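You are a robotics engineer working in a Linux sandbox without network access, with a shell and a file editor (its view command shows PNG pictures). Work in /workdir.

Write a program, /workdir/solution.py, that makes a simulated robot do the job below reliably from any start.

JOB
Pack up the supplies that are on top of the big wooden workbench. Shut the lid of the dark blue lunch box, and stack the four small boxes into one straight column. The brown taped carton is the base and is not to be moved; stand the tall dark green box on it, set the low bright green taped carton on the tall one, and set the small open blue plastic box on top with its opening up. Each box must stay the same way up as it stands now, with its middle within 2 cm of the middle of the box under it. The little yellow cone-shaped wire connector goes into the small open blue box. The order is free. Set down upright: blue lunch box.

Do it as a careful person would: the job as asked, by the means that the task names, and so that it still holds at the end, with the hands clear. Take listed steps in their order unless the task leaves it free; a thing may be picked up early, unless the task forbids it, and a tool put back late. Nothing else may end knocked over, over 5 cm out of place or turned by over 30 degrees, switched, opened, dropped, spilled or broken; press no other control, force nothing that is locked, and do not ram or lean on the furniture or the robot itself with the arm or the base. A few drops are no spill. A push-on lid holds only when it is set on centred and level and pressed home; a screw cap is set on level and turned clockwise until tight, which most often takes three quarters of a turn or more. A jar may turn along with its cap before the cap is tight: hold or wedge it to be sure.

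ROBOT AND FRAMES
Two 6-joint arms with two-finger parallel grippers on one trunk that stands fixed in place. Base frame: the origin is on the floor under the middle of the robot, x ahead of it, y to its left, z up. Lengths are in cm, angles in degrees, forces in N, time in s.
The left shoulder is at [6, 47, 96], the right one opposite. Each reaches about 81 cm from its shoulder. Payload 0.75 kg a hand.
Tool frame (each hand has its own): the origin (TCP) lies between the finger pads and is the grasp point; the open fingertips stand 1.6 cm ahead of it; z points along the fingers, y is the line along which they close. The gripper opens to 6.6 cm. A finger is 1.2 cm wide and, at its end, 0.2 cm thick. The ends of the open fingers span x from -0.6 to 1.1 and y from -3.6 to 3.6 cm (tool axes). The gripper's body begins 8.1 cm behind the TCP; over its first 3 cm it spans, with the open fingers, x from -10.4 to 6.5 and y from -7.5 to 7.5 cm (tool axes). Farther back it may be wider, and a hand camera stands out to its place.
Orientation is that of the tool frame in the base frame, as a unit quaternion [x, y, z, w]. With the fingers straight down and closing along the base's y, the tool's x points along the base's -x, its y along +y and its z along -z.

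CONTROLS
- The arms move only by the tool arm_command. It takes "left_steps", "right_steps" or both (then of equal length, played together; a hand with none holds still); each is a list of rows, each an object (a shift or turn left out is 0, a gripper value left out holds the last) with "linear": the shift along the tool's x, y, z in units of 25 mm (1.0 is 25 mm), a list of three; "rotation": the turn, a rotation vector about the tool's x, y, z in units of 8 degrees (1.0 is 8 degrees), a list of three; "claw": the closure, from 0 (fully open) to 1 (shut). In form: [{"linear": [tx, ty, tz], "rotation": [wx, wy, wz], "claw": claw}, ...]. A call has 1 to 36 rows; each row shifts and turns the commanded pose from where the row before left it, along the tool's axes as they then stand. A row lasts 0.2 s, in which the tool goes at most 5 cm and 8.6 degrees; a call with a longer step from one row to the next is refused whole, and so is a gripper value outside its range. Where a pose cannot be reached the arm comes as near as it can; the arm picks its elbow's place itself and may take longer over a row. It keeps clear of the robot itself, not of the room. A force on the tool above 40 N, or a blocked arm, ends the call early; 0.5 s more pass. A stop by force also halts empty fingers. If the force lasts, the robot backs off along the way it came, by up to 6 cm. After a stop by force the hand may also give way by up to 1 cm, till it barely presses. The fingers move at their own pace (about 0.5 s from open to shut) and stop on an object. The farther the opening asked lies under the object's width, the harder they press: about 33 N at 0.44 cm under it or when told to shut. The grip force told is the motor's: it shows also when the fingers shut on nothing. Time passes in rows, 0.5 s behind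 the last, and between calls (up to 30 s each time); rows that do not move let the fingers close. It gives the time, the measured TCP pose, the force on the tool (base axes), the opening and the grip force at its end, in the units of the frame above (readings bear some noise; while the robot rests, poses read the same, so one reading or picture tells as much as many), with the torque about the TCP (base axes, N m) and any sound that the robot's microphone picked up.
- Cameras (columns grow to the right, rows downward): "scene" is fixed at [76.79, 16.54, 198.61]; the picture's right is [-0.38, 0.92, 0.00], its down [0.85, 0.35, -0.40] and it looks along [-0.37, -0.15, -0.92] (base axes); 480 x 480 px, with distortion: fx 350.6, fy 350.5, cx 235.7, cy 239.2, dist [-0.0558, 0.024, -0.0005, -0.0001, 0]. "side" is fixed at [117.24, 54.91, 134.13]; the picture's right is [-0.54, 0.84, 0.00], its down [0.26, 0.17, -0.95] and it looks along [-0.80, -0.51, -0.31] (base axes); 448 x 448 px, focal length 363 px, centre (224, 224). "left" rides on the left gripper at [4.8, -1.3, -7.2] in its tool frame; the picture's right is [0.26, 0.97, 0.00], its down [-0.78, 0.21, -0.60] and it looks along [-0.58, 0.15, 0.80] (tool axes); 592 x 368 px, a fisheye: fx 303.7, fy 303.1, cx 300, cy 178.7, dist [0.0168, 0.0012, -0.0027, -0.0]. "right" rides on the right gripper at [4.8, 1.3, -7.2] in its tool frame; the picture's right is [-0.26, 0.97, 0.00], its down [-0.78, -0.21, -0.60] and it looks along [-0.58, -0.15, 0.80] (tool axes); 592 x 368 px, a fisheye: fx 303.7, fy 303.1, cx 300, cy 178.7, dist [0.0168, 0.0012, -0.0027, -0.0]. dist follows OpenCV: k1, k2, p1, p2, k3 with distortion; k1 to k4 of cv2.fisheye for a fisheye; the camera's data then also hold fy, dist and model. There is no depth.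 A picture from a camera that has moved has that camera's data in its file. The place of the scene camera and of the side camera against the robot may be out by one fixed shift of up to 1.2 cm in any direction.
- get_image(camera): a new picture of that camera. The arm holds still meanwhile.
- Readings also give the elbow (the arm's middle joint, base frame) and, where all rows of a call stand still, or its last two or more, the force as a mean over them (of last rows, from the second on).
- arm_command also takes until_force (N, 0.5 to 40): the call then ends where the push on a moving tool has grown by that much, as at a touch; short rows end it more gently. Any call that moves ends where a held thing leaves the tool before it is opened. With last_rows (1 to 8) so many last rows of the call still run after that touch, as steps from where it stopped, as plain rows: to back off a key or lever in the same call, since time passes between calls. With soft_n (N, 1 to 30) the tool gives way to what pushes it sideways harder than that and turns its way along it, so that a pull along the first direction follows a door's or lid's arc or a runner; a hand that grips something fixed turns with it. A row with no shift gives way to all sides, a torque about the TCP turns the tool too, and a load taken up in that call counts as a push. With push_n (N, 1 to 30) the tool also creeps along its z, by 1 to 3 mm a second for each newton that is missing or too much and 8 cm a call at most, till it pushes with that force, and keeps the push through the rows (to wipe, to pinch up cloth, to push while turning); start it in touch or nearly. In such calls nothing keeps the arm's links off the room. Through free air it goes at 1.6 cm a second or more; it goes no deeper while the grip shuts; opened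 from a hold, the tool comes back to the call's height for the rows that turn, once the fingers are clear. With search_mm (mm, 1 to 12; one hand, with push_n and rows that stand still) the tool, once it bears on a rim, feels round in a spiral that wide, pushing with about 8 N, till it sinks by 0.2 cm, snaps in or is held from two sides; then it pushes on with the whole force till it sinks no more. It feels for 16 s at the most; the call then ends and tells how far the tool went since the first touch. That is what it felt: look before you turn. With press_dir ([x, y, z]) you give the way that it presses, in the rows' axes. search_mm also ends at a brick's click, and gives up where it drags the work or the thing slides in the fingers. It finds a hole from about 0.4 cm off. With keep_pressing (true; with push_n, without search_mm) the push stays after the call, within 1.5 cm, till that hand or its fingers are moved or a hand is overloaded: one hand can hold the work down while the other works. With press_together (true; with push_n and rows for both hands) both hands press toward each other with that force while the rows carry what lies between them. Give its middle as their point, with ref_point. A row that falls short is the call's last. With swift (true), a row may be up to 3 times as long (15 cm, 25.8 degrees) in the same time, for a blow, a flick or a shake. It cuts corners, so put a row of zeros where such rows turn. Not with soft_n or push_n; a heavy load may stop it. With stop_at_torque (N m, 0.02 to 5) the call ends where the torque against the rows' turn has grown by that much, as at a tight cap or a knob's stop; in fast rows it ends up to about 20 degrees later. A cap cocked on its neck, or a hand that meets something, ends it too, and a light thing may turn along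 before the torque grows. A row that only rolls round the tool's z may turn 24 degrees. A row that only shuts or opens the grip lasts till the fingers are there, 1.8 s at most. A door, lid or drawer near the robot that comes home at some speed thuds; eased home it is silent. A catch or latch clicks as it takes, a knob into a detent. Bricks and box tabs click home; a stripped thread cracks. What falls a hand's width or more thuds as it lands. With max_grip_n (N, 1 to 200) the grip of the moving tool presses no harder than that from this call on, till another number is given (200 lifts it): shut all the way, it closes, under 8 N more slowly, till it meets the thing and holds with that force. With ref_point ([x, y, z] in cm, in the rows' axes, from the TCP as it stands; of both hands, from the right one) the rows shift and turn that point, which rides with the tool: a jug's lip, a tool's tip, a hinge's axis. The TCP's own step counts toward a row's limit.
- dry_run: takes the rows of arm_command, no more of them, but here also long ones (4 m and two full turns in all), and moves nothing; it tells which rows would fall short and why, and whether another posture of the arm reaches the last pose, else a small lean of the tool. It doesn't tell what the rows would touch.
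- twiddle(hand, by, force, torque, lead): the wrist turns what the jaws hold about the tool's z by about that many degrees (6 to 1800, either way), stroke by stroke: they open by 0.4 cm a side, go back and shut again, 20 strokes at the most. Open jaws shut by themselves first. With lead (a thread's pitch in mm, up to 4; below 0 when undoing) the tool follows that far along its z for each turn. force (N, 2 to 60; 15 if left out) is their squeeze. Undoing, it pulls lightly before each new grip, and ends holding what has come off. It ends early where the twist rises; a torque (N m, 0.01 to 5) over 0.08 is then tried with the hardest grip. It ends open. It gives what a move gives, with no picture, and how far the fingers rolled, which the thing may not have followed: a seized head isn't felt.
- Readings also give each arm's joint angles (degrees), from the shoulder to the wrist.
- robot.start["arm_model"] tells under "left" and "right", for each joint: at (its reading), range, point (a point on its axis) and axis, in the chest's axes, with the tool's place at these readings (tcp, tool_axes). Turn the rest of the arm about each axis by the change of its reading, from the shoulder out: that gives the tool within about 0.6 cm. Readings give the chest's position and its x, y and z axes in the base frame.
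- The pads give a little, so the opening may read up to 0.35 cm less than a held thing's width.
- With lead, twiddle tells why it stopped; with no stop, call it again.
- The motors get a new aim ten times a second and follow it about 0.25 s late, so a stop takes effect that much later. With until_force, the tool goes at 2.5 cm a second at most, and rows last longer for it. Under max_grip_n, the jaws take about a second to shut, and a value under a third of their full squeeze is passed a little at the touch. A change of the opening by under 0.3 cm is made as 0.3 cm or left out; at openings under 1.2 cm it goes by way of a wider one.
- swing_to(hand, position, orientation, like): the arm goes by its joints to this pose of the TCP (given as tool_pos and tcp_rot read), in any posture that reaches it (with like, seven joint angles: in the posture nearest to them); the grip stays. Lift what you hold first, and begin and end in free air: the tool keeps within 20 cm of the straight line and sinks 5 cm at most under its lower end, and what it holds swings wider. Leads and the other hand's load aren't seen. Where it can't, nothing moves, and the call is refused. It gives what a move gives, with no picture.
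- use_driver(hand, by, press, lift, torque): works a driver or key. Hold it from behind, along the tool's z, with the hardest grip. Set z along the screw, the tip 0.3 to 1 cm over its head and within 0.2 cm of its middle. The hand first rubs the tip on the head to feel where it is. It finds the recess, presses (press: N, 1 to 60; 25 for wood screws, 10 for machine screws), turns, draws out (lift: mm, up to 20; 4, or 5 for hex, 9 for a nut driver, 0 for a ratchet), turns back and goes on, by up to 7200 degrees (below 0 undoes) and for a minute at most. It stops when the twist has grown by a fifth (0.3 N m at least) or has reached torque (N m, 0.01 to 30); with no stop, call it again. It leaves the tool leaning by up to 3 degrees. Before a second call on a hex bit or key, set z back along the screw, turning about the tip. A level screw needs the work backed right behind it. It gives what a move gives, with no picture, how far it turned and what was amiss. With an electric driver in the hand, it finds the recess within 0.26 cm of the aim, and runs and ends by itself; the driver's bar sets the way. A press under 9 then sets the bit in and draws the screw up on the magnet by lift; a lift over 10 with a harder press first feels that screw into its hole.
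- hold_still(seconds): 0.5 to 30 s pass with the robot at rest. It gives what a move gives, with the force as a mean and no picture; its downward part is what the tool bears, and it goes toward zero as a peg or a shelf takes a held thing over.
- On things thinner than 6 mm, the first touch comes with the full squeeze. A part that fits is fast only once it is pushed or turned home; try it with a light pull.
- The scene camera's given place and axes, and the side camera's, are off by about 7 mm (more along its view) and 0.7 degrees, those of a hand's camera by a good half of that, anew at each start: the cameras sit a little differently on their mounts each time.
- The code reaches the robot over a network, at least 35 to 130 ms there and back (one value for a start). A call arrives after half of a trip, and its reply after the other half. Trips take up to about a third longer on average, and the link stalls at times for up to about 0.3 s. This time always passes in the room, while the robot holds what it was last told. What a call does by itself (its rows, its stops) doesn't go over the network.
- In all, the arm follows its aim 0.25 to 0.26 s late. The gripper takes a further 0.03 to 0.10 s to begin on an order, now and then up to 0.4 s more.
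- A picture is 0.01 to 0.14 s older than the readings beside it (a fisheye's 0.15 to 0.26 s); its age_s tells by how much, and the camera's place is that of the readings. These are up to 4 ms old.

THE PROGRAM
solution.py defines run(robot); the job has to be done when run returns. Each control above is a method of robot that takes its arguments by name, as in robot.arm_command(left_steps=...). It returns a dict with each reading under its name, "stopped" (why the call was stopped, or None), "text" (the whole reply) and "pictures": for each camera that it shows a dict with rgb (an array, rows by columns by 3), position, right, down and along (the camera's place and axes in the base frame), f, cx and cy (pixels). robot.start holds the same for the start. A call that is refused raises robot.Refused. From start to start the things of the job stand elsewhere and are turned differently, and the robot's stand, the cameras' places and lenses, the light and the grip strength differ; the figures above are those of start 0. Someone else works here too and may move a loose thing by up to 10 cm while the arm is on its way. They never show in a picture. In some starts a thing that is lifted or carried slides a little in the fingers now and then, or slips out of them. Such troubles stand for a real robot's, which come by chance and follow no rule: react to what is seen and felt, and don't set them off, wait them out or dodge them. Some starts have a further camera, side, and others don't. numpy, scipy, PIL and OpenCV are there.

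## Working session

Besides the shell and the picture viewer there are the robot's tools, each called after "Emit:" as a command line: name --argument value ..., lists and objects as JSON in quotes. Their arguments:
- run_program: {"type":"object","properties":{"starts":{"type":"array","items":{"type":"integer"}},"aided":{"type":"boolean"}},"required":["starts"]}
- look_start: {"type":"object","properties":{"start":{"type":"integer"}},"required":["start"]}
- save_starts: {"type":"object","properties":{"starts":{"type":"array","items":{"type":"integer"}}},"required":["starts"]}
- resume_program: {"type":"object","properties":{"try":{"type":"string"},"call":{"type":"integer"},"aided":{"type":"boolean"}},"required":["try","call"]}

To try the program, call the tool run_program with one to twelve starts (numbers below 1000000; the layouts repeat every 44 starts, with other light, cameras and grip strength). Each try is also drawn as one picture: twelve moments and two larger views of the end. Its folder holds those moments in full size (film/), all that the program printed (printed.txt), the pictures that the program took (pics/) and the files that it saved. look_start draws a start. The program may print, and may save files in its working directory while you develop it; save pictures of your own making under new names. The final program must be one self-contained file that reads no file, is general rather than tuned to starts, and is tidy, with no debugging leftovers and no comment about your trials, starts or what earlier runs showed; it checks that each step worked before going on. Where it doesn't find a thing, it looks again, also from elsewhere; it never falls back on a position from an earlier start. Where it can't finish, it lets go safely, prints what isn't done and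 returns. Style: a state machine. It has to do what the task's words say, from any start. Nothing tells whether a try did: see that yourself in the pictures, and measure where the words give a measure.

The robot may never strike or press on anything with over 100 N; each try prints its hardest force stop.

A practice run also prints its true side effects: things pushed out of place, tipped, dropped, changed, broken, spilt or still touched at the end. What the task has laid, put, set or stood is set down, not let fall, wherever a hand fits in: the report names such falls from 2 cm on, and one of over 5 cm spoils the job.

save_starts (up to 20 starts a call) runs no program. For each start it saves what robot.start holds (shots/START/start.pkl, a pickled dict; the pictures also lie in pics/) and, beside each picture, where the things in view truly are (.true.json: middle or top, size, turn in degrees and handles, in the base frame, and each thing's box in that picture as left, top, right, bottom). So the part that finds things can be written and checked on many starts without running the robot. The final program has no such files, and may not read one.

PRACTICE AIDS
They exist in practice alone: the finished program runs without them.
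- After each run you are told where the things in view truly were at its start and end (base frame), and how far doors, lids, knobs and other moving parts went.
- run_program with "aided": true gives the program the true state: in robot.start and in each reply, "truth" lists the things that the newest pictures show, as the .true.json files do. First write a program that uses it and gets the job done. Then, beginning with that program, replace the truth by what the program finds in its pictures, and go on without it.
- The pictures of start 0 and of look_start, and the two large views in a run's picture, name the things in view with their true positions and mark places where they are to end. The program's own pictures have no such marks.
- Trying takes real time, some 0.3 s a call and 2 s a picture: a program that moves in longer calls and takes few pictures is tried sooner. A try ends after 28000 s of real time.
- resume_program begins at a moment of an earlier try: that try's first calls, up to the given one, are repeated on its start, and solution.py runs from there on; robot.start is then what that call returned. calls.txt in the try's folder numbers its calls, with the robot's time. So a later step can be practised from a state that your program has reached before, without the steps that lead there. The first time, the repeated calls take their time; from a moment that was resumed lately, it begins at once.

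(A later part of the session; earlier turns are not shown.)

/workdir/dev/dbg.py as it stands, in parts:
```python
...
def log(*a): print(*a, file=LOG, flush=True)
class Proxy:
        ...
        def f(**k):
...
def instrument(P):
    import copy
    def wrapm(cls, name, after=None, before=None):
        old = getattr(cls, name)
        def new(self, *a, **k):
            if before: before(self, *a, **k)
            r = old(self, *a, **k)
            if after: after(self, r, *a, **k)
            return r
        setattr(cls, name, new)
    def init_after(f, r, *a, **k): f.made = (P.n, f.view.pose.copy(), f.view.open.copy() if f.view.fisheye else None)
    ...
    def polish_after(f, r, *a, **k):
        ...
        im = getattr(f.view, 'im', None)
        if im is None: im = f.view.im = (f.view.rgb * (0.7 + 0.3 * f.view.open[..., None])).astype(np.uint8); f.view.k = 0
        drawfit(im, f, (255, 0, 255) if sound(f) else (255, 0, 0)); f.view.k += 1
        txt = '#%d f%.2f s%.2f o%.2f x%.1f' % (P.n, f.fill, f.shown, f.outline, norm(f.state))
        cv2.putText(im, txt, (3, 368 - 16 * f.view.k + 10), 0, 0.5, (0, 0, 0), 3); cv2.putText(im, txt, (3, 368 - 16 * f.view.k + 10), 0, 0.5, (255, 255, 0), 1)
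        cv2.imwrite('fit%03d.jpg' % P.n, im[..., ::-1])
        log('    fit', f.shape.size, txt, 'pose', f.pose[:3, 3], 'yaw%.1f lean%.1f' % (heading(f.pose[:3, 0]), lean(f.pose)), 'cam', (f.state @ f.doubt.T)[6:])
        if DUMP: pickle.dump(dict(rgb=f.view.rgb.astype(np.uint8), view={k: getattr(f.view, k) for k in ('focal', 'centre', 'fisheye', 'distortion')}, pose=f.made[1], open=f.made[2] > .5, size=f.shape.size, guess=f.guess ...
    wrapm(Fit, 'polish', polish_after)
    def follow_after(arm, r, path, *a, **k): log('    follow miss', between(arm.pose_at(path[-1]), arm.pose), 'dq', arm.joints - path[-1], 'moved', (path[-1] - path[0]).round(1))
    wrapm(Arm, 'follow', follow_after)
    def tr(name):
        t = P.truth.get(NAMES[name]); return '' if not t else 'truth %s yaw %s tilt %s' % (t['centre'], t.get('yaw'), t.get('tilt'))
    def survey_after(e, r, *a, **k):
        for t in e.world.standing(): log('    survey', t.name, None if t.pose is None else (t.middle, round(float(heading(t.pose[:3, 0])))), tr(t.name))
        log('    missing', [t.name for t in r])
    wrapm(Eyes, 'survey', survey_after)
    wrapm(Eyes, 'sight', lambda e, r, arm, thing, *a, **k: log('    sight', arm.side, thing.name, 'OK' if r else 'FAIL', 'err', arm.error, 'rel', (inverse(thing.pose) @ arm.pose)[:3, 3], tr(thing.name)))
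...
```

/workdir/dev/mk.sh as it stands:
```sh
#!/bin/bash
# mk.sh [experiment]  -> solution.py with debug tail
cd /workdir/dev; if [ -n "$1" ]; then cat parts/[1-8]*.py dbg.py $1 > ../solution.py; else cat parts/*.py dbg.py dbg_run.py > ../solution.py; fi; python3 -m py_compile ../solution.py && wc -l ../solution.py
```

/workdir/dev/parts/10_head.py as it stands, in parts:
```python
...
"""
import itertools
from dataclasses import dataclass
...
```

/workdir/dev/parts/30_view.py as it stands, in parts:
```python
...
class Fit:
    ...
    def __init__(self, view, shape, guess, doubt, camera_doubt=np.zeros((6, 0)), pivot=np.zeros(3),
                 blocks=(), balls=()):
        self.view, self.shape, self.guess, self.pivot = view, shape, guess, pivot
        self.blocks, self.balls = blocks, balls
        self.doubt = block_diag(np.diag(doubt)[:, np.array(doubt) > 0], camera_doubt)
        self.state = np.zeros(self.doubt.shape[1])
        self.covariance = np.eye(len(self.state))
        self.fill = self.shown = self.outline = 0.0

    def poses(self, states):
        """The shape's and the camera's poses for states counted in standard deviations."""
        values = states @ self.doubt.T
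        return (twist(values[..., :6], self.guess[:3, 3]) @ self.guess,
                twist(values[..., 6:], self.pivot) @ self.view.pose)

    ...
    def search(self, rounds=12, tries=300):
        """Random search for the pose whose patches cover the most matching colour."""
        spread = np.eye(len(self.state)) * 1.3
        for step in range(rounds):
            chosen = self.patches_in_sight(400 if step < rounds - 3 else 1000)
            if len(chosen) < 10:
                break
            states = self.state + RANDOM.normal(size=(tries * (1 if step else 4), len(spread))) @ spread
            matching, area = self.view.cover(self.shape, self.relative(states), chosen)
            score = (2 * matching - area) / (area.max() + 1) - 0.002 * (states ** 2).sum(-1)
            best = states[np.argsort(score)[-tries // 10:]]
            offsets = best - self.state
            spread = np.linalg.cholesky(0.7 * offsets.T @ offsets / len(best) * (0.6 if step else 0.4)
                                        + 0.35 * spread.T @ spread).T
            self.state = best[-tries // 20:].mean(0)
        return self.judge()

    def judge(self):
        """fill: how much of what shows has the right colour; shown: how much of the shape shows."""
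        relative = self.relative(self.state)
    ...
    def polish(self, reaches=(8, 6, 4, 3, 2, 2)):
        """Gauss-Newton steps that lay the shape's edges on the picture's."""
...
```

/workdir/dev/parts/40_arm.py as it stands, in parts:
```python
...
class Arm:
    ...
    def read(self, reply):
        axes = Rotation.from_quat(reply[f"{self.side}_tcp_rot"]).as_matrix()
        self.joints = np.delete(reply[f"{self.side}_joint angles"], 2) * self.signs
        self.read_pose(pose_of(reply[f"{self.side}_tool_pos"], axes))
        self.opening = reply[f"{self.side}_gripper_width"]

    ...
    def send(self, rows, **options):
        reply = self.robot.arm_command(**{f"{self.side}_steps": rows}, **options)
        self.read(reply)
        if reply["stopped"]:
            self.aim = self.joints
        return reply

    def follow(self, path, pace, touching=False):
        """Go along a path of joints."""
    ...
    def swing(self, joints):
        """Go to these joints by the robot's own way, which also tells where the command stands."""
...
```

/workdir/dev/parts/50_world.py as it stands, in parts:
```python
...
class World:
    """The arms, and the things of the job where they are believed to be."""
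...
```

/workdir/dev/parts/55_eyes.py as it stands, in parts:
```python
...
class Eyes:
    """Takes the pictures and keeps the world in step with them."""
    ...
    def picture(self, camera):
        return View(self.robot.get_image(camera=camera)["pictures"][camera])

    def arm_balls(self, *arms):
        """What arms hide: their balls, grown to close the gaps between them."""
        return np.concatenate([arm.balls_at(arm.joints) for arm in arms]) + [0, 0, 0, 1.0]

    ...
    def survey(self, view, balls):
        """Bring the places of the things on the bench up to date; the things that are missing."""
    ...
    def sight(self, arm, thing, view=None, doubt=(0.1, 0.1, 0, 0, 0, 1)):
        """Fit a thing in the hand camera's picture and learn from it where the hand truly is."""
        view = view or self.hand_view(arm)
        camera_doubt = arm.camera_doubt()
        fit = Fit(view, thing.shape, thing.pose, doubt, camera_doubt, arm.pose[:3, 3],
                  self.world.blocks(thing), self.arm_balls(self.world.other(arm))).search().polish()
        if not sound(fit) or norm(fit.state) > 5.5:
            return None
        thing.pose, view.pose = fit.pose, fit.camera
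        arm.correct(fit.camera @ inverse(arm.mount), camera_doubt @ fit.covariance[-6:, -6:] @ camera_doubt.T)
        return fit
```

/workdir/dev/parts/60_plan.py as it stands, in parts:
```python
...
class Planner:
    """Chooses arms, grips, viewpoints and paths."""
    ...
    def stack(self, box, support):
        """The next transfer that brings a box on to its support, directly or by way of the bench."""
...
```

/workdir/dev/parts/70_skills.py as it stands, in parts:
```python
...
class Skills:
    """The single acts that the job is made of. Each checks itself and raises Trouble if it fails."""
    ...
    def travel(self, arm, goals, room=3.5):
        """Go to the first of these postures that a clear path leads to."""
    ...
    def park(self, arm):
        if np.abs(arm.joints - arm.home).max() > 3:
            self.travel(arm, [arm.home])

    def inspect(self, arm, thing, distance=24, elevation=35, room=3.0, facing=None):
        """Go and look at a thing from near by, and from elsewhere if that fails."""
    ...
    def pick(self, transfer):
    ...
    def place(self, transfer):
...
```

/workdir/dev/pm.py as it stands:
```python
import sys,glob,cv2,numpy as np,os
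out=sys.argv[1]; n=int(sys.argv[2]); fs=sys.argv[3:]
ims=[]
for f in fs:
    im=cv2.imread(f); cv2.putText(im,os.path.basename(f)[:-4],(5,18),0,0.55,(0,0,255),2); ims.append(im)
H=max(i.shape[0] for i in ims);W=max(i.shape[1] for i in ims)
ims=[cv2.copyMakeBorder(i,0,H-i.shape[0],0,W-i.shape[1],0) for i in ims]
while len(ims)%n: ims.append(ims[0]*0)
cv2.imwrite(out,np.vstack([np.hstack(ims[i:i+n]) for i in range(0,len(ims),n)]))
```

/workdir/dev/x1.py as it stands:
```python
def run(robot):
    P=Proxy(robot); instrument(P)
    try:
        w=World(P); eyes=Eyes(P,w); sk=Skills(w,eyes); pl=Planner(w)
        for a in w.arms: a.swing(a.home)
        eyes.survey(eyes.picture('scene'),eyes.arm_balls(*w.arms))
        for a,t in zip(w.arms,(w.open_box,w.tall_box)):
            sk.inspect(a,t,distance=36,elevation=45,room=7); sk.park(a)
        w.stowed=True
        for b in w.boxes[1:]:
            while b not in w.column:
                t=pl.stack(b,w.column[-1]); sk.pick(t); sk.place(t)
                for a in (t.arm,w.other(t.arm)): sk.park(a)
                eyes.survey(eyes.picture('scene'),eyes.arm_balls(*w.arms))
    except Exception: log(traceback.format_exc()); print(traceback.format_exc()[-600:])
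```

```bash
cd /workdir; cut -c1-220 runs/009_start38/log.txt | sed -n '11,70p'; python3 dev/pm.py dev/a.png 3 runs/009_start38/fit*.jpg
```

```text
  #4 t8 l 12 [ 46.44  37.14 114.27] q [14 -8 89  0 67  0] F [2 0 7] w 6.61 0.0   
    follow miss [-0.12 -0.06 -0.14  0.24  0.19 -0.35] dq [-0.14 -0.09  0.28  0.06  0.05  0.25] moved [-23.2  15.3   4.4  -0.2 -33.2   0.3]
  #5 pic left
    fit [2.6  6.61 2.8 ] #5 f1.00 s1.00 o1.00 x1.8 pose [0. 0. 0.] yaw0.0 lean0.0 cam [-0.04  0.2   0.56 -0.11  0.12 -0.09]
    fit [9.5 5.7 7. ] #5 f0.97 s1.00 o0.88 x1.4 pose [64.41 32.75 93.5 ] yaw-1.0 lean0.0 cam [ 0.03 -1.7   0.08 -2.08 -0.22  2.27]
    sight left open blue box OK err [ 0.13 -0.03 -0.12 -1.05 -1.32 -5.4  -0.2  -3.07 -0.13] rel [-17.85   0.68  21.  ] truth [64.2, 34.1, 93.5] yaw 0.0 tilt 0
  #6 t12 l 12 [ 30.93  51.43 122.03] q [-10 -25  85   0 100   0] F [ 1 -2 -9] w 6.61 0.0   
    follow miss [-0.26 -0.01  0.1  -0.16 -0.23  0.48] dq [ 0.11 -0.48  0.18 -0.04  0.1  -0.43] moved [ 23.7 -16.4  -4.5   0.   32.7  -0.4]
  #7 t17 r 23 [ 36.65  -7.8  115.  ] q [ 61  12  64 -23  79  43] F [-12 -16 -11] w 6.61 0.1   
    follow miss [-0.08  0.03  0.05  0.46  0.41 -0.05] dq [-0.11 -0.08 -0.08  0.56 -0.    0.1 ] moved [ 70.6  35.2 -21.4 -23.3 -21.9  42.9]
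  #8 pic right
    fit [2.6  6.61 2.8 ] #8 f0.65 s1.00 o0.96 x1.9 pose [0. 0. 0.] yaw0.0 lean0.0 cam [-0.21 -0.22  0.41  0.05 -0.24  0.27]
    fit [ 8.5  6.  15. ] #8 f0.88 s1.00 o1.00 x1.0 pose [57.28 -1.72 97.5 ] yaw-0.1 lean0.0 cam [-0.24 -2.12  0.04 -0.12 -0.1  -0.05]
    sight right tall dark green box OK err [-0.11 -0.18 -0.   -0.23  0.24 -0.19 -0.55 -4.02 -0.07] rel [-21.1  -10.35  17.58] truth [57.2, -0.2, 97.5] yaw 0.0 tilt 0
  #9 t22 r 22 [ 31.   -51.49 121.91] q [-10 -25  85   0 100   0] F [10  1 12] w 6.61 0.0   
    follow miss [-0.19 -0.05 -0.02 -0.2   0.01  0.08] dq [-0.07 -0.34  0.3  -0.14  0.02 -0.24] moved [-70.7 -36.5  20.6  22.7  21.4 -42.9]
== left tall dark green box pitch 12 [-1.12  0.    3.5 ] gate 6.8 (array([ 59.15,   8.82, 103.5 ]), 12) brown carton
  #10 t23 l 2 [ 30.82  51.45 122.33] q [-10 -26  85   0 100   0] F [ 3 -1  0] w 6.61 0.0   
  #11 t28 l 19 [ 46.75   7.99 107.55] q [47 24 57 -9 72 11] F [-14  16  -8] w 6.61 0.1   
    follow miss [-0.03 -0.01  0.04 -0.02 -0.25  0.45] dq [-0.18 -0.14  0.22  0.48 -0.19 -0.67] moved [-56.9  50.  -27.4   8.8 -28.3  -9.8]
  #12 pic left
    fit [ 8.5  6.  15. ] #12 f0.82 s0.99 o0.41 x1.9 pose [57.29 -1.73 97.5 ] yaw-0.3 lean0.0 cam [-0.29  1.41  0.35  0.88  0.17  0.57]
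    sight left tall dark green box FAIL err [ 0.13 -0.03 -0.12 -1.05 -1.32 -5.4  -0.2  -3.07 -0.13] rel [-10.61   6.15  10.19] truth [57.2, -0.2, 97.5] yaw 0.0 tilt 0
  #13 t32 l 15 [ 43.07   3.55 103.81] q [ 61  25  70 -40  63  60] F [ 0 -3  7] w 6.61 0.0   
    follow miss [ 0.04  0.08 -0.18  0.27  0.59 -0.12] dq [ 0.22  0.13 -0.16 -0.7   0.19  0.72] moved [-14.7   0.9  12.2  32.1  -8.7 -49.5]
  #14 pic left
    fit [ 8.5  6.  15. ] #14 f0.95 s1.00 o0.96 x2.0 pose [57.29 -1.73 97.5 ] yaw0.3 lean0.0 cam [-0.31  2.11 -0.06  1.87  0.34  0.27]
    sight left tall dark green box OK err [ 0.16 -0.32  0.26 -0.76  1.78 -3.42 -0.62 -0.05  0.02] rel [-15.04   6.03   6.15] truth [57.2, -0.2, 97.5] yaw 0.0 tilt 0
  #15 t36 l 15 [ 48.88  -2.76 102.78] q [ 64  44  59 -84  61  96] F [-8 18  0] w 6.61 0.1   
    follow miss [ 0.04 -0.18  0.16 -0.62  0.16 -0.34] dq [ 0.04 -0.03 -0.37 -0.3  -0.47 -0.04] moved [ -3.3  18.4  -9.8  43.4  -2.1 -35.8]
  #16 t37 l 2 [ 48.88  -2.78 102.79] q [ 64  44  59 -84  61  96] F [-8 16  0] w 6.61 0.0   
  #17 pic left
    fit [ 8.5  6.  15. ] #17 f1.00 s0.63 o0.95 x3.1 pose [57.26 -1.7  97.5 ] yaw0.1 lean0.0 cam [ 0.56 -1.66 -0.44  0.07  0.67 -2.03]
    sight left tall dark green box OK err [ 0.19 -0.04  1.33 -0.86 -2.52 -3.55  0.61 -2.1   0.4 ] rel [-7.86 -3.6   4.45] truth [57.2, -0.2, 97.5] yaw 0.0 tilt 0
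  #18 t39 l 8 [ 48.96   0.88 103.11] q [ 64  39  68 -87  64 101] F [ 11 -22  -2] w 6.61 0.0   
    follow miss [ 0.06  0.13 -0.21  0.13 -0.1  -0.18] dq [ 0.14 -0.12  0.7   0.5  -0.29 -0.56] moved [ 0.9 -4.4  8.   2.9  3.3 -4.8]
  #19 t41 l 5 [ 48.85   0.9  103.11] q [ 64  39  68 -86  64 100] F [-8 19 -1] w 6.61 0.1   
    follow miss [-0.05  0.14 -0.2   0.08  0.38  0.39] dq [-0.02  0.02  0.09 -0.47  0.3   0.12] moved [-0.1  0.1 -0.5 -0.3  0.2  0.3]
  #20 t42 l 4 [ 48.89   0.73 103.42] q [ 64  39  67 -87  64 101] F [-6 12  1] w 6.61 0.0   
    follow miss [-0.   -0.04  0.11 -0.15 -0.11  0.04] dq [-0.03  0.01 -0.16  0.03  0.07 -0.05] moved [ 0.  -0.  -0.2  0.4 -0.3 -0. ]
  #21 pic left
    fit [ 8.5  6.  15. ] #21 f1.00 s0.48 o1.00 x5.7 pose [57.35 -1.83 97.5 ] yaw0.6 lean0.0 cam [-0.4   1.54  0.52 -0.15 -0.09  1.66]
    sight left tall dark green box FAIL err [ 0.19 -0.04  1.33 -0.86 -2.52 -3.55  0.61 -2.1   0.4 ] rel [-7.82 -0.04  5.03] truth [57.2, -0.2, 97.5] yaw 0.0 tilt 0
Traceback (most recent call last):
  File "solution.py", line 1454, in run
    t=pl.stack(b,w.column[-1]); sk.pick(t); sk.place(t)
                                ~~~~~~~^^^
  File "solution.py", line 1412, in new
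    r = old(self, *a, **k)
  File "solution.py", line 1311, in pick
    raise Trouble(f"the {thing.name} does not show between the fingers")
<run_path>.Trouble: the tall dark green box does not show between the fingers
```

View /workdir/dev/a.png

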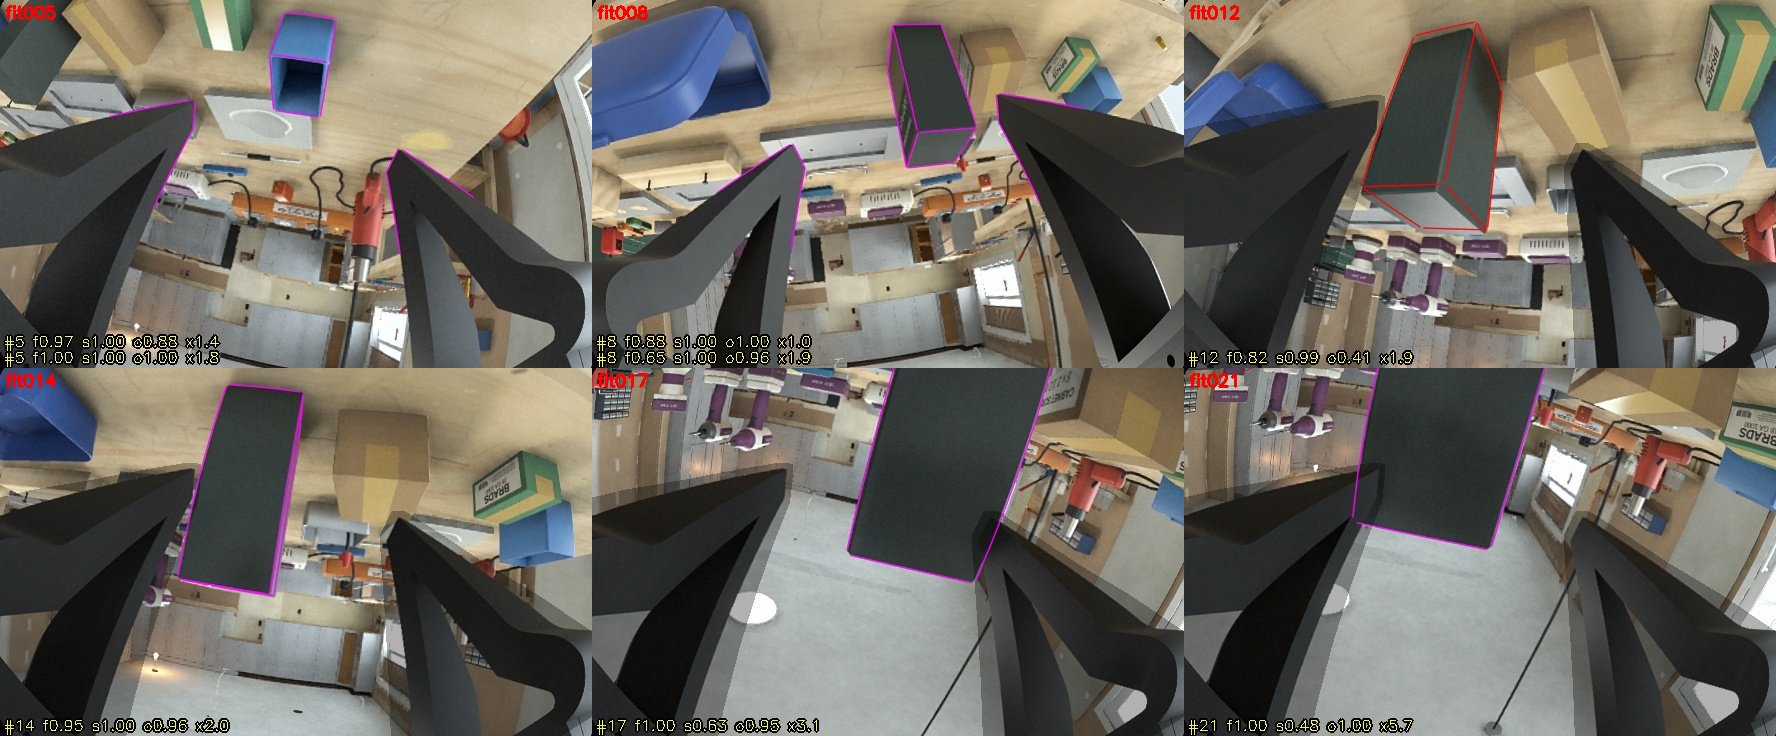

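```bash
cd /workdir/dev; python3 - <<'E'
s=open('parts/30_view.py').read()
s=s.replace("        self.blocks, self.balls = blocks, balls\n","        self.camera_guess, self.blocks, self.balls = view.pose, blocks, balls\n").replace("self.pivot) @ self.view.pose)","self.pivot) @ self.camera_guess)")
s=s.replace('''        return self.judge()


''','''        return self.judge()


''')
s=s.rstrip('\n')+'''

    def solve(self):
        """The best of a few searches."""
        fits = []
        for reach in (8, 14, 11, 18):
            fit = copy.copy(self).search()
            fits.append(fit.polish((reach, reach, 8, 6, 4, 3, 2, 2)))
            if fit.outline > 0.85 and fit.fill > 0.6:
                break
        return max(fits, key=lambda fit: fit.outline * (1 + fit.fill))


'''
open('parts/30_view.py','w').write(s)
s=open('parts/10_head.py').read().replace("import itertools","import copy\nimport itertools"); open('parts/10_head.py','w').write(s)
for f in('parts/55_eyes.py','parts/70_skills.py'):
    s=open(f).read().replace(".search().polish()",".solve()"); open(f,'w').write(s)
s=open('dbg.py').read()
s=s.replace("    wrapm(Fit, 'polish', polish_after)\n","    wrapm(Fit, 'polish', lambda f, r, *a: len(f.shape.edges) == 6 and polish_after(f, r)); wrapm(Fit, 'solve', lambda f, r: polish_after(r, r))\n")
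open('dbg.py','w').write(s)
E
./mk.sh x1.py
```

```text
1468 ../solution.py
```

Emit:
run_program --starts '[38]' --aided true

```text
start 38: the program ran to its end; ended at 52 s after 24 calls; force stops 1, the hardest at 40 N; side effects: screw box is still touched; screw box does not stay where it was left; picture: runs/010_start38/film.png
truly, at the start (base frame, cm): lunch box lid middle [42.8, -29.0, 101.0], turned to 105.0 degrees (shut 0.0, open 105.0); screw box middle [57.2, -0.2, 97.5], turned 0.0 degrees; box of cabinet screws middle [59.1, 10.3, 93.0], turned 13.0 degrees; box of brads middle [58.0, 25.0, 92.0], turned 0.0 degrees; wall box middle [64.2, 34.1, 93.5], turned 0.0 degrees; wire connector middle [49.9, 43.8, 91.2], turned 48.0 degrees; lunch box middle [54.0, -29.0, 92.1], turned 90.0 degrees
truly, at the end (base frame, cm): lunch box lid middle [42.8, -29.0, 101.0], turned to 105.0 degrees (shut 0.0, open 105.0); screw box middle [56.8, -0.2, 98.6], turned 1.0 degrees; box of cabinet screws middle [59.1, 10.3, 93.0], turned 13.0 degrees; box of brads middle [58.0, 25.0, 92.0], turned 0.0 degrees; wall box middle [64.2, 34.1, 93.5], turned 0.0 degrees; wire connector middle [49.9, 43.8, 91.2], turned 48.0 degrees; wire connector middle [82.0, 12.1, 97.3], turned -90.0 degrees; drilled drawer front middle [81.0, -12.0, 90.9], turned -90.0 degrees; junction box middle [82.0, 9.5, 93.1], turned -90.0 degrees; lunch box middle [54.0, -29.0, 92.1], turned 90.0 degrees; drywall patch middle [82.0, 27.0, 90.6], turned -85.0 degrees; bar pull middle [94.4, -13.1, 90.5], turned -90.0 degrees; hanging cleat first screw middle [79.2, -38.0, 95.1], slid to 0.0 (shut 0.0, open 1.8)
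truly, parts that move: lunch box lid turns from 0 (shut) to 105 (open) degrees: 105 at the start, 105 to 105 on the way, 105 at the end; hanging cleat first screw slides from 0 (shut) to 18 (open) mm: 0 at the start, 0 to 0 on the way, 0 at the end
^^^^^^^^^^^^^^^^^^^^^^^^^^^^^^^^^^^^^^^^^^^^^^^^^^^^^^^^^^^^^^^^^^^^^^^^^^^^^^^^^^
  File "solution.py", line 1291, in travel
    arm.follow(path, 3.0 if arm.load else 4.0)
    ~~~~~~~~~~^^^^^^^^^^^^^^^^^^^^^^^^^^^^^^^^
  File "solution.py", line 1423, in new
    r = old(self, *a, **k)
  File "solution.py", line 755, in follow
    raise Stopped(f"the {self.side} arm was stopped: {stopped}")
<run_path>.Stopped: the left arm was stopped: stopped in row 3 (left hand): the force on the tool passed its limit at 40 N (the readings are from after the stop); the commanded pose is now the measured one
```

```bash
cd /workdir; cut -c1-220 runs/010_start38/log.txt | sed -n '23,75p'; python3 dev/pm.py dev/a.png 3 runs/010_start38/fit*.jpg; tail -5 runs/010_start38/calls.txt | cut -c1-300
```

```text
    fit [ 8.5  6.  15. ] #8 f0.88 s1.00 o0.98 x1.0 pose [57.28 -1.72 97.5 ] yaw-0.0 lean0.0 cam [-0.23 -2.1   0.07 -0.19  0.   -0.11]
    sight right tall dark green box OK err [-0.06 -0.1  -0.01 -0.08  0.26 -0.08 -0.24 -1.95  0.01] rel [-20.8   -8.2   17.49] truth [57.2, -0.2, 97.5] yaw 0.0 tilt 0
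  #9 t22 r 22 [ 31.   -51.45 121.85] q [-10 -25  85   0 100   0] F [11 -1 12] w 6.61 0.1   
    follow miss [-0.19 -0.01 -0.08 -0.12  0.02  0.21] dq [-0.09 -0.39  0.46 -0.01 -0.06 -0.32] moved [-70.7 -36.5  20.6  22.8  21.4 -42.9]
== left tall dark green box pitch 12 [-1.12  0.    3.5 ] gate 6.8 (array([ 59.15,   8.82, 103.5 ]), 12) brown carton
  #10 t23 l 2 [ 30.84  51.48 122.31] q [-10 -25  85   0 100   0] F [4 0 0] w 6.61 0.0   
  #11 t28 l 22 [ 44.5    4.36 106.11] q [ 55  23  65 -24  63  38] F [-6 11 -2] w 6.61 0.0   
    follow miss [-0.04 -0.17  0.19 -0.41 -0.36 -0.1 ] dq [-0.16 -0.09 -0.04  0.18 -0.36 -0.24] moved [-65.3  48.9 -19.7  23.5 -37.2 -38. ]
  #12 pic left
    fit [ 8.5  6.  15. ] #12 f0.82 s1.00 o0.68 x2.0 pose [57.28 -1.73 97.5 ] yaw0.5 lean0.0 cam [-0.49  1.05  0.33 -0.8   1.36 -0.17]
    sight left tall dark green box OK err [ 0.01 -0.32 -0.05 -2.02 -0.47 -2.48 -0.16 -0.5   0.08] rel [-13.33   5.28   8.88] truth [57.2, -0.2, 97.5] yaw 0.0 tilt 0
  #13 t34 l 21 [ 48.57  -1.28 102.83] q [ 65  42  62 -85  64  98] F [-11  19   0] w 6.61 0.2   
    follow miss [-0.03  0.02 -0.02 -0.25  0.29 -0.06] dq [ 0.02 -0.17  0.17 -0.3  -0.18 -0.09] moved [ -9.7  19.1  -2.5  62.2   1.  -59.6]
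  #14 t35 l 2 [ 48.58  -1.29 102.85] q [ 65  42  62 -85  64  98] F [-10  18   0] w 6.61 0.1   
  #15 pic left
    fit [ 8.5  6.  15. ] #15 f1.00 s0.60 o1.00 x1.3 pose [57.27 -1.72 97.5 ] yaw-0.2 lean0.0 cam [ 0.34 -0.36 -0.17 -0.03  0.06  0.5 ]
    sight left tall dark green box OK err [ 0.2  -0.31 -0.1  -2.16 -0.19 -2.48  0.02 -1.09 -0.08] rel [-8.65 -0.47  5.  ] truth [57.2, -0.2, 97.5] yaw 0.0 tilt 0
  #16 t38 l 6 [ 49.34  -0.87 102.56] q [ 64  42  64 -86  62  98] F [ 10 -24  -4] w 6.61 0.0   
    follow miss [-0.07 -0.03 -0.2   0.27  0.21  0.02] dq [-0.09  0.14 -0.01 -0.2   0.1   0.22] moved [ 1.2 -0.7  1.7  1.2 -2.1 -0.6]
  #17 t39 l 4 [ 49.45  -0.79 102.77] q [ 63  42  64 -87  61  98] F [ 11 -23  -3] w 6.61 0.0   
    follow miss [ 0.04  0.05  0.01  0.24  0.05 -0.21] dq [ 0.09 -0.18  0.27  0.04 -0.26  0.2 ] moved [ 0.1 -0.2  0.2  0.3 -0.2 -0.4]
  #18 pic left
    fit [ 8.5  6.  15. ] #18 f1.00 s0.59 o1.00 x0.3 pose [57.27 -1.72 97.5 ] yaw-0.3 lean0.0 cam [0.02 0.   0.02 0.   0.12 0.15]
    sight left tall dark green box OK err [ 0.25 -0.32 -0.1  -2.33 -0.11 -2.41  0.   -1.16 -0.03] rel [-7.76  0.03  4.96] truth [57.2, -0.2, 97.5] yaw 0.0 tilt 0
  #19 t43 l 14 [ 56.13  -0.78 101.13] q [ 57  51  50 -84  56  92] F [-15  22   1] w 6.61 0.0   
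    follow miss [ 0.05  0.01 -0.12 -0.04  0.34  0.22] dq [ 0.03  0.26 -0.5  -0.58  0.19  0.44] moved [  6.    9.2 -14.2  -1.8  -5.5   6.2]
  #20 t44 l 2 [ 56.15  -0.83 101.15] q [ 57  51  50 -84  56  92] F [-8 10  2] w 5.87 21.8 {'max_grip_n': 25}  
  #21 t47 l 10 [ 56.17  -0.85 101.98] q [ 57  51  47 -81  56  87] F [  1  -2 -13] w 5.85 21.8   
    follow miss [ 0.   -0.06 -1.67  0.86  1.38  0.14] dq [-0.    1.12  0.18 -0.8   0.09  0.18] moved [ 0.  -1.2 -2.5 -2.4  0.5  4.3]
  #22 t49 l 7 [ 56.23  -0.77 102.19] q [ 57  51  47 -81  56  87] F [ 12 -18 -13] w 5.85 21.4   
    follow miss [ 0.06  0.02 -1.46  0.59  1.13  0.16] dq [ 0.08  0.89  0.39 -0.53 -0.02 -0.19] moved [-0.  -1.  -0.4  0.6  0.   0.1]
  #23 t50 l 6 [ 56.24  -0.76 102.38] q [ 57  51  47 -81  56  87] F [  8 -11 -15] w 5.85 21.6   
    follow miss [ 0.07  0.03 -1.27  0.59  0.98  0.2 ] dq [ 0.08  0.83  0.22 -0.49  0.05 -0.04] moved [-0.1 -0.9 -0.4  0.5  0.   0.2]
== place
  #24 t52 l 15 [ 55.8   -0.83 102.32] q [ 58  50  47 -80  57  86] F [ 5 -7  1] w 5.85 21.6  stopped in row 3 (left hand): the force on the tool passed its limit at 40 N (the readings are from after the stop); the command
Traceback (most recent call last):
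  File "solution.py", line 1465, in run
    t=pl.stack(b,w.column[-1]); sk.pick(t); sk.place(t)
                                            ~~~~~~~~^^^
  File "solution.py", line 1423, in new
    r = old(self, *a, **k)
  File "solution.py", line 1366, in place
    self.go(arm, shifted(place, 4 * Z + 4 * inward / norm(inward)) @ inverse(arm.grip))
    ~~~~~~~^^^^^^^^^^^^^^^^^^^^^^^^^^^^^^^^^^^^^^^^^^^^^^^^^^^^^^^^^^^^^^^^^^^^^^^^^^^^
  File "solution.py", line 1297, in go
    self.travel(arm, [*nearest_wrist(joints, arm.joints), joints[0]] if len(joints) else [], room)
    ~~~~~~~~~~~^^^^^^^^^^^^^^^^^^^^^^^^^^^^^^^^^^^^^^^^^^^^^^^^^^^^^^^^^^^^^^^^^^^^^^^^^^^^^^^^^^^
  File "solution.py", line 1291, in travel
    arm.follow(path, 3.0 if arm.load else 4.0)
    ~~~~~~~~~~^^^^^^^^^^^^^^^^^^^^^^^^^^^^^^^^
  File "solution.py", line 1423, in new
    r = old(self, *a, **k)
  File "solution.py", line 755, in follow
20 44.2 s arm_command
21 46.8 s arm_command
22 48.8 s arm_command
23 50.5 s arm_command
24 51.8 s arm_command
```

View /workdir/runs/010_start38/film.png

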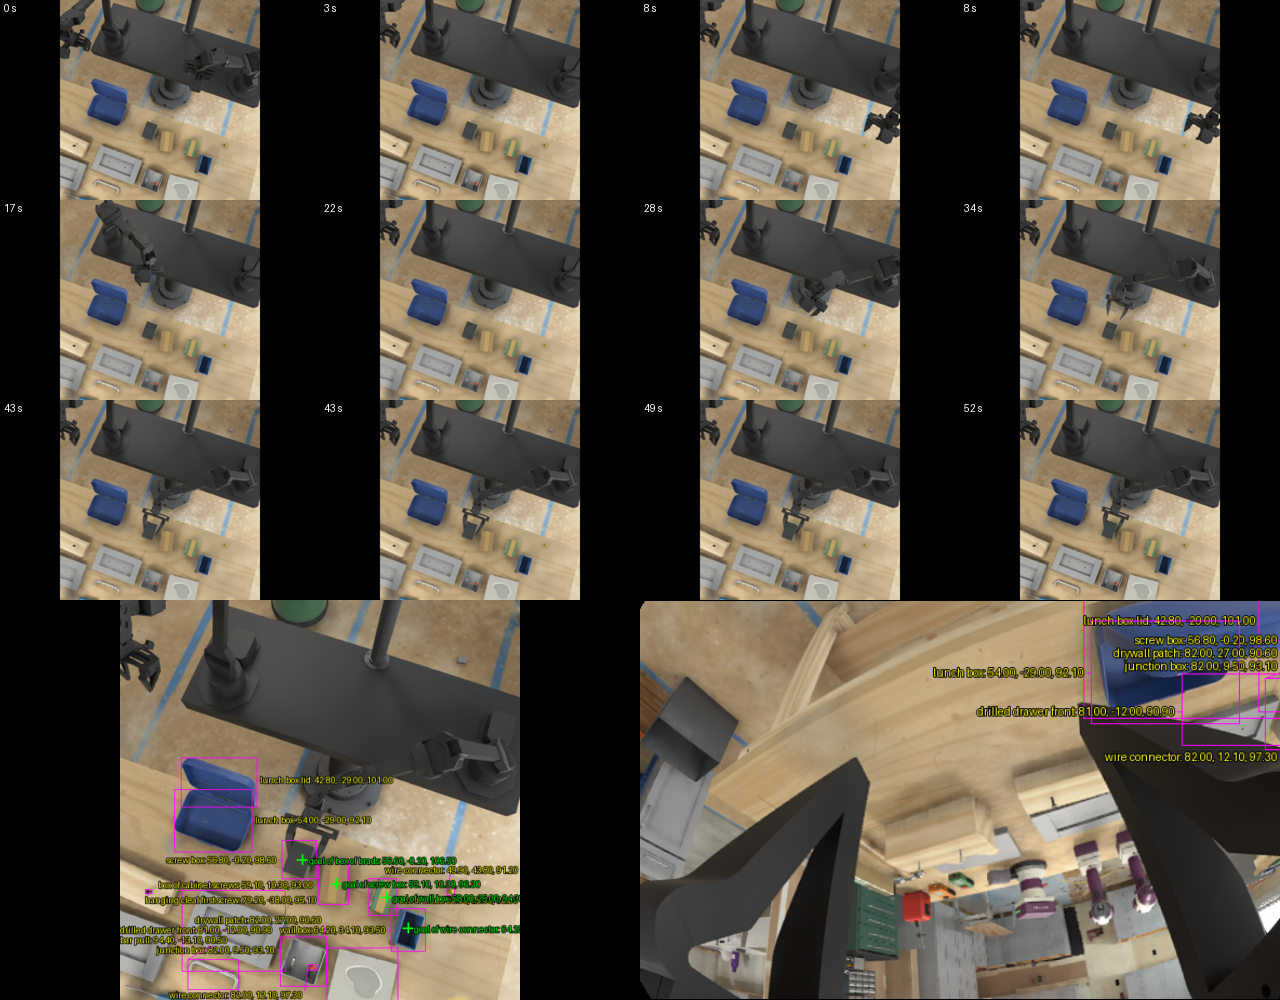

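```bash
cd /workdir/dev; cat > x2.py <<'E'
def run(robot):
    P=Proxy(robot); instrument(P); D=[]
    def tests(a,tag,pitch):
        for q2,q4 in((0,100),(10,70),(25,56),(30,46)):
            for d2,d4 in((-4,-4),(3,3),(-1.5,3),(2,-3),(-2,0),(0,3)):
                if (d2,d4)==(-4,-4):
                    g=np.array([20.*a.outward*0,q2,q4,0,90+pitch-q2-q4,0]); mid=g.copy(); mid[1]=min(g[1],a.joints[1])-4; mid[2]=min(g[2],a.joints[2]); mid[4]=90+pitch-mid[1]-mid[2]
                    try:
                        for e in(mid,g): a.follow(np.linspace(a.joints,e,12),3.0)
                    except Stopped: pass
                try:
                    a.follow(np.linspace(a.joints,a.joints+[0,d2,d4,0,-d2-d4,0],5),1.0); r=a.send([{'linear':[0,0,0]}]*4)
                    D.append((tag,d2,d4,a.joints.copy(),a.aim.copy(),r[a.side+'_ft_force'],r[a.side+'_moment']))
                except Stopped: pass
        pickle.dump(D,open('D.pkl','wb'))
        for e in([0,-10,46,0,54+pitch,0],[0,-10,90,0,10+pitch,0]):
            try: a.follow(np.linspace(a.joints,e,12),3.0)
            except Stopped: pass
    try:
        w=World(P); eyes=Eyes(P,w); sk=Skills(w,eyes); pl=Planner(w)
        for a in w.arms: a.swing(a.home)
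        eyes.survey(eyes.picture('scene'),eyes.arm_balls(*w.arms))
        for a,t in zip(w.arms,(w.open_box,w.tall_box)):
            sk.inspect(a,t,distance=36,elevation=45,room=7); sk.park(a)
        w.stowed=True; a=w.arms[1]
        sk.travel(a,[np.array([0,-10,90,0,22,0.])]); tests(a,'empty',12)
        t=pl.stack(w.tall_box,w.base); sk.pick(t); a=t.arm; pitch=np.degrees(np.arcsin(-t.grasp.poses[2,2]))
        sk.travel(a,[np.array([0,-15,80,0,25+pitch,0.])]); tests(a,'tall',pitch)
        sk.place(t)
    except Exception: log(traceback.format_exc()); print(traceback.format_exc()[-600:])
E
./mk.sh x2.py
```

```text
1483 ../solution.py
```

Emit:
run_program --starts '[27]' --aided true

```text
start 27: the program ran to its end; ended at 299 s after 146 calls; force stops 0; side effects: screw box is still touched; picture: runs/011_start27/film.png
truly, at the start (base frame, cm): lunch box lid middle [42.8, -39.0, 101.0], turned to 105.0 degrees (shut 0.0, open 105.0); screw box middle [49.4, -12.7, 97.5], turned 0.0 degrees; box of cabinet screws middle [50.0, -2.0, 93.0], turned -110.0 degrees; box of brads middle [55.1, 16.6, 92.0], turned 0.0 degrees; wall box middle [53.0, 41.3, 93.5], turned 0.0 degrees; wire connector middle [56.5, 9.7, 91.2], turned 82.0 degrees
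truly, at the end (base frame, cm): lunch box lid middle [42.8, -39.0, 101.0], turned to 105.0 degrees (shut 0.0, open 105.0); screw box middle [49.5, -1.6, 105.4], turned 68.0 degrees; box of cabinet screws middle [50.0, -2.0, 93.0], turned -110.0 degrees; box of brads middle [55.1, 16.6, 92.0], turned 0.0 degrees; wall box middle [53.0, 41.3, 93.5], turned 0.0 degrees; wire connector middle [56.5, 9.7, 91.2], turned 82.0 degrees; wire connector middle [82.0, 2.1, 97.3], turned -90.0 degrees; junction box middle [82.0, -0.5, 93.1], turned -90.0 degrees; drywall patch middle [82.0, 17.0, 90.6], turned -85.0 degrees; drilled drawer front middle [81.0, -22.0, 90.9], turned -90.0 degrees; lunch box middle [54.0, -39.0, 92.1], turned 90.0 degrees
truly, parts that move: lunch box lid turns from 0 (shut) to 105 (open) degrees: 105 at the start, 105 to 105 on the way, 105 at the end; hanging cleat first screw slides from 0 (shut) to 18 (open) mm: 0 at the start, 0 to 0 on the way, 0 at the end; hanging cleat second screw slides from 0 (shut) to 18 (open) mm: 0 at the start, 0 to 0 on the way, 0 at the end; nailing block first nail slides from 0 (shut) to 25 (open) mm: 0 at the start, 0 to 0 on the way, 0 at the end; bench drill chuck turns from 0 (shut) to 360 (open) degrees: 0 at the start, 0 to 0 on the way, 0 at the end; bench driver chuck turns from 0 (shut) to 360 (open) degrees: 0 at the start, 0 to 0 on the way, 0 at the end
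Traceback (most recent call last):
  File "solution.py", line 1482, in run
    sk.place(t)
    ~~~~~~~~^^^
  File "solution.py", line 1423, in new
    r = old(self, *a, **k)
  File "solution.py", line 1372, in place
    raise Trouble(f"the {box.name} is not to be seen in the hand")
<run_path>.Trouble: the tall dark green box is not to be seen in the hand
```

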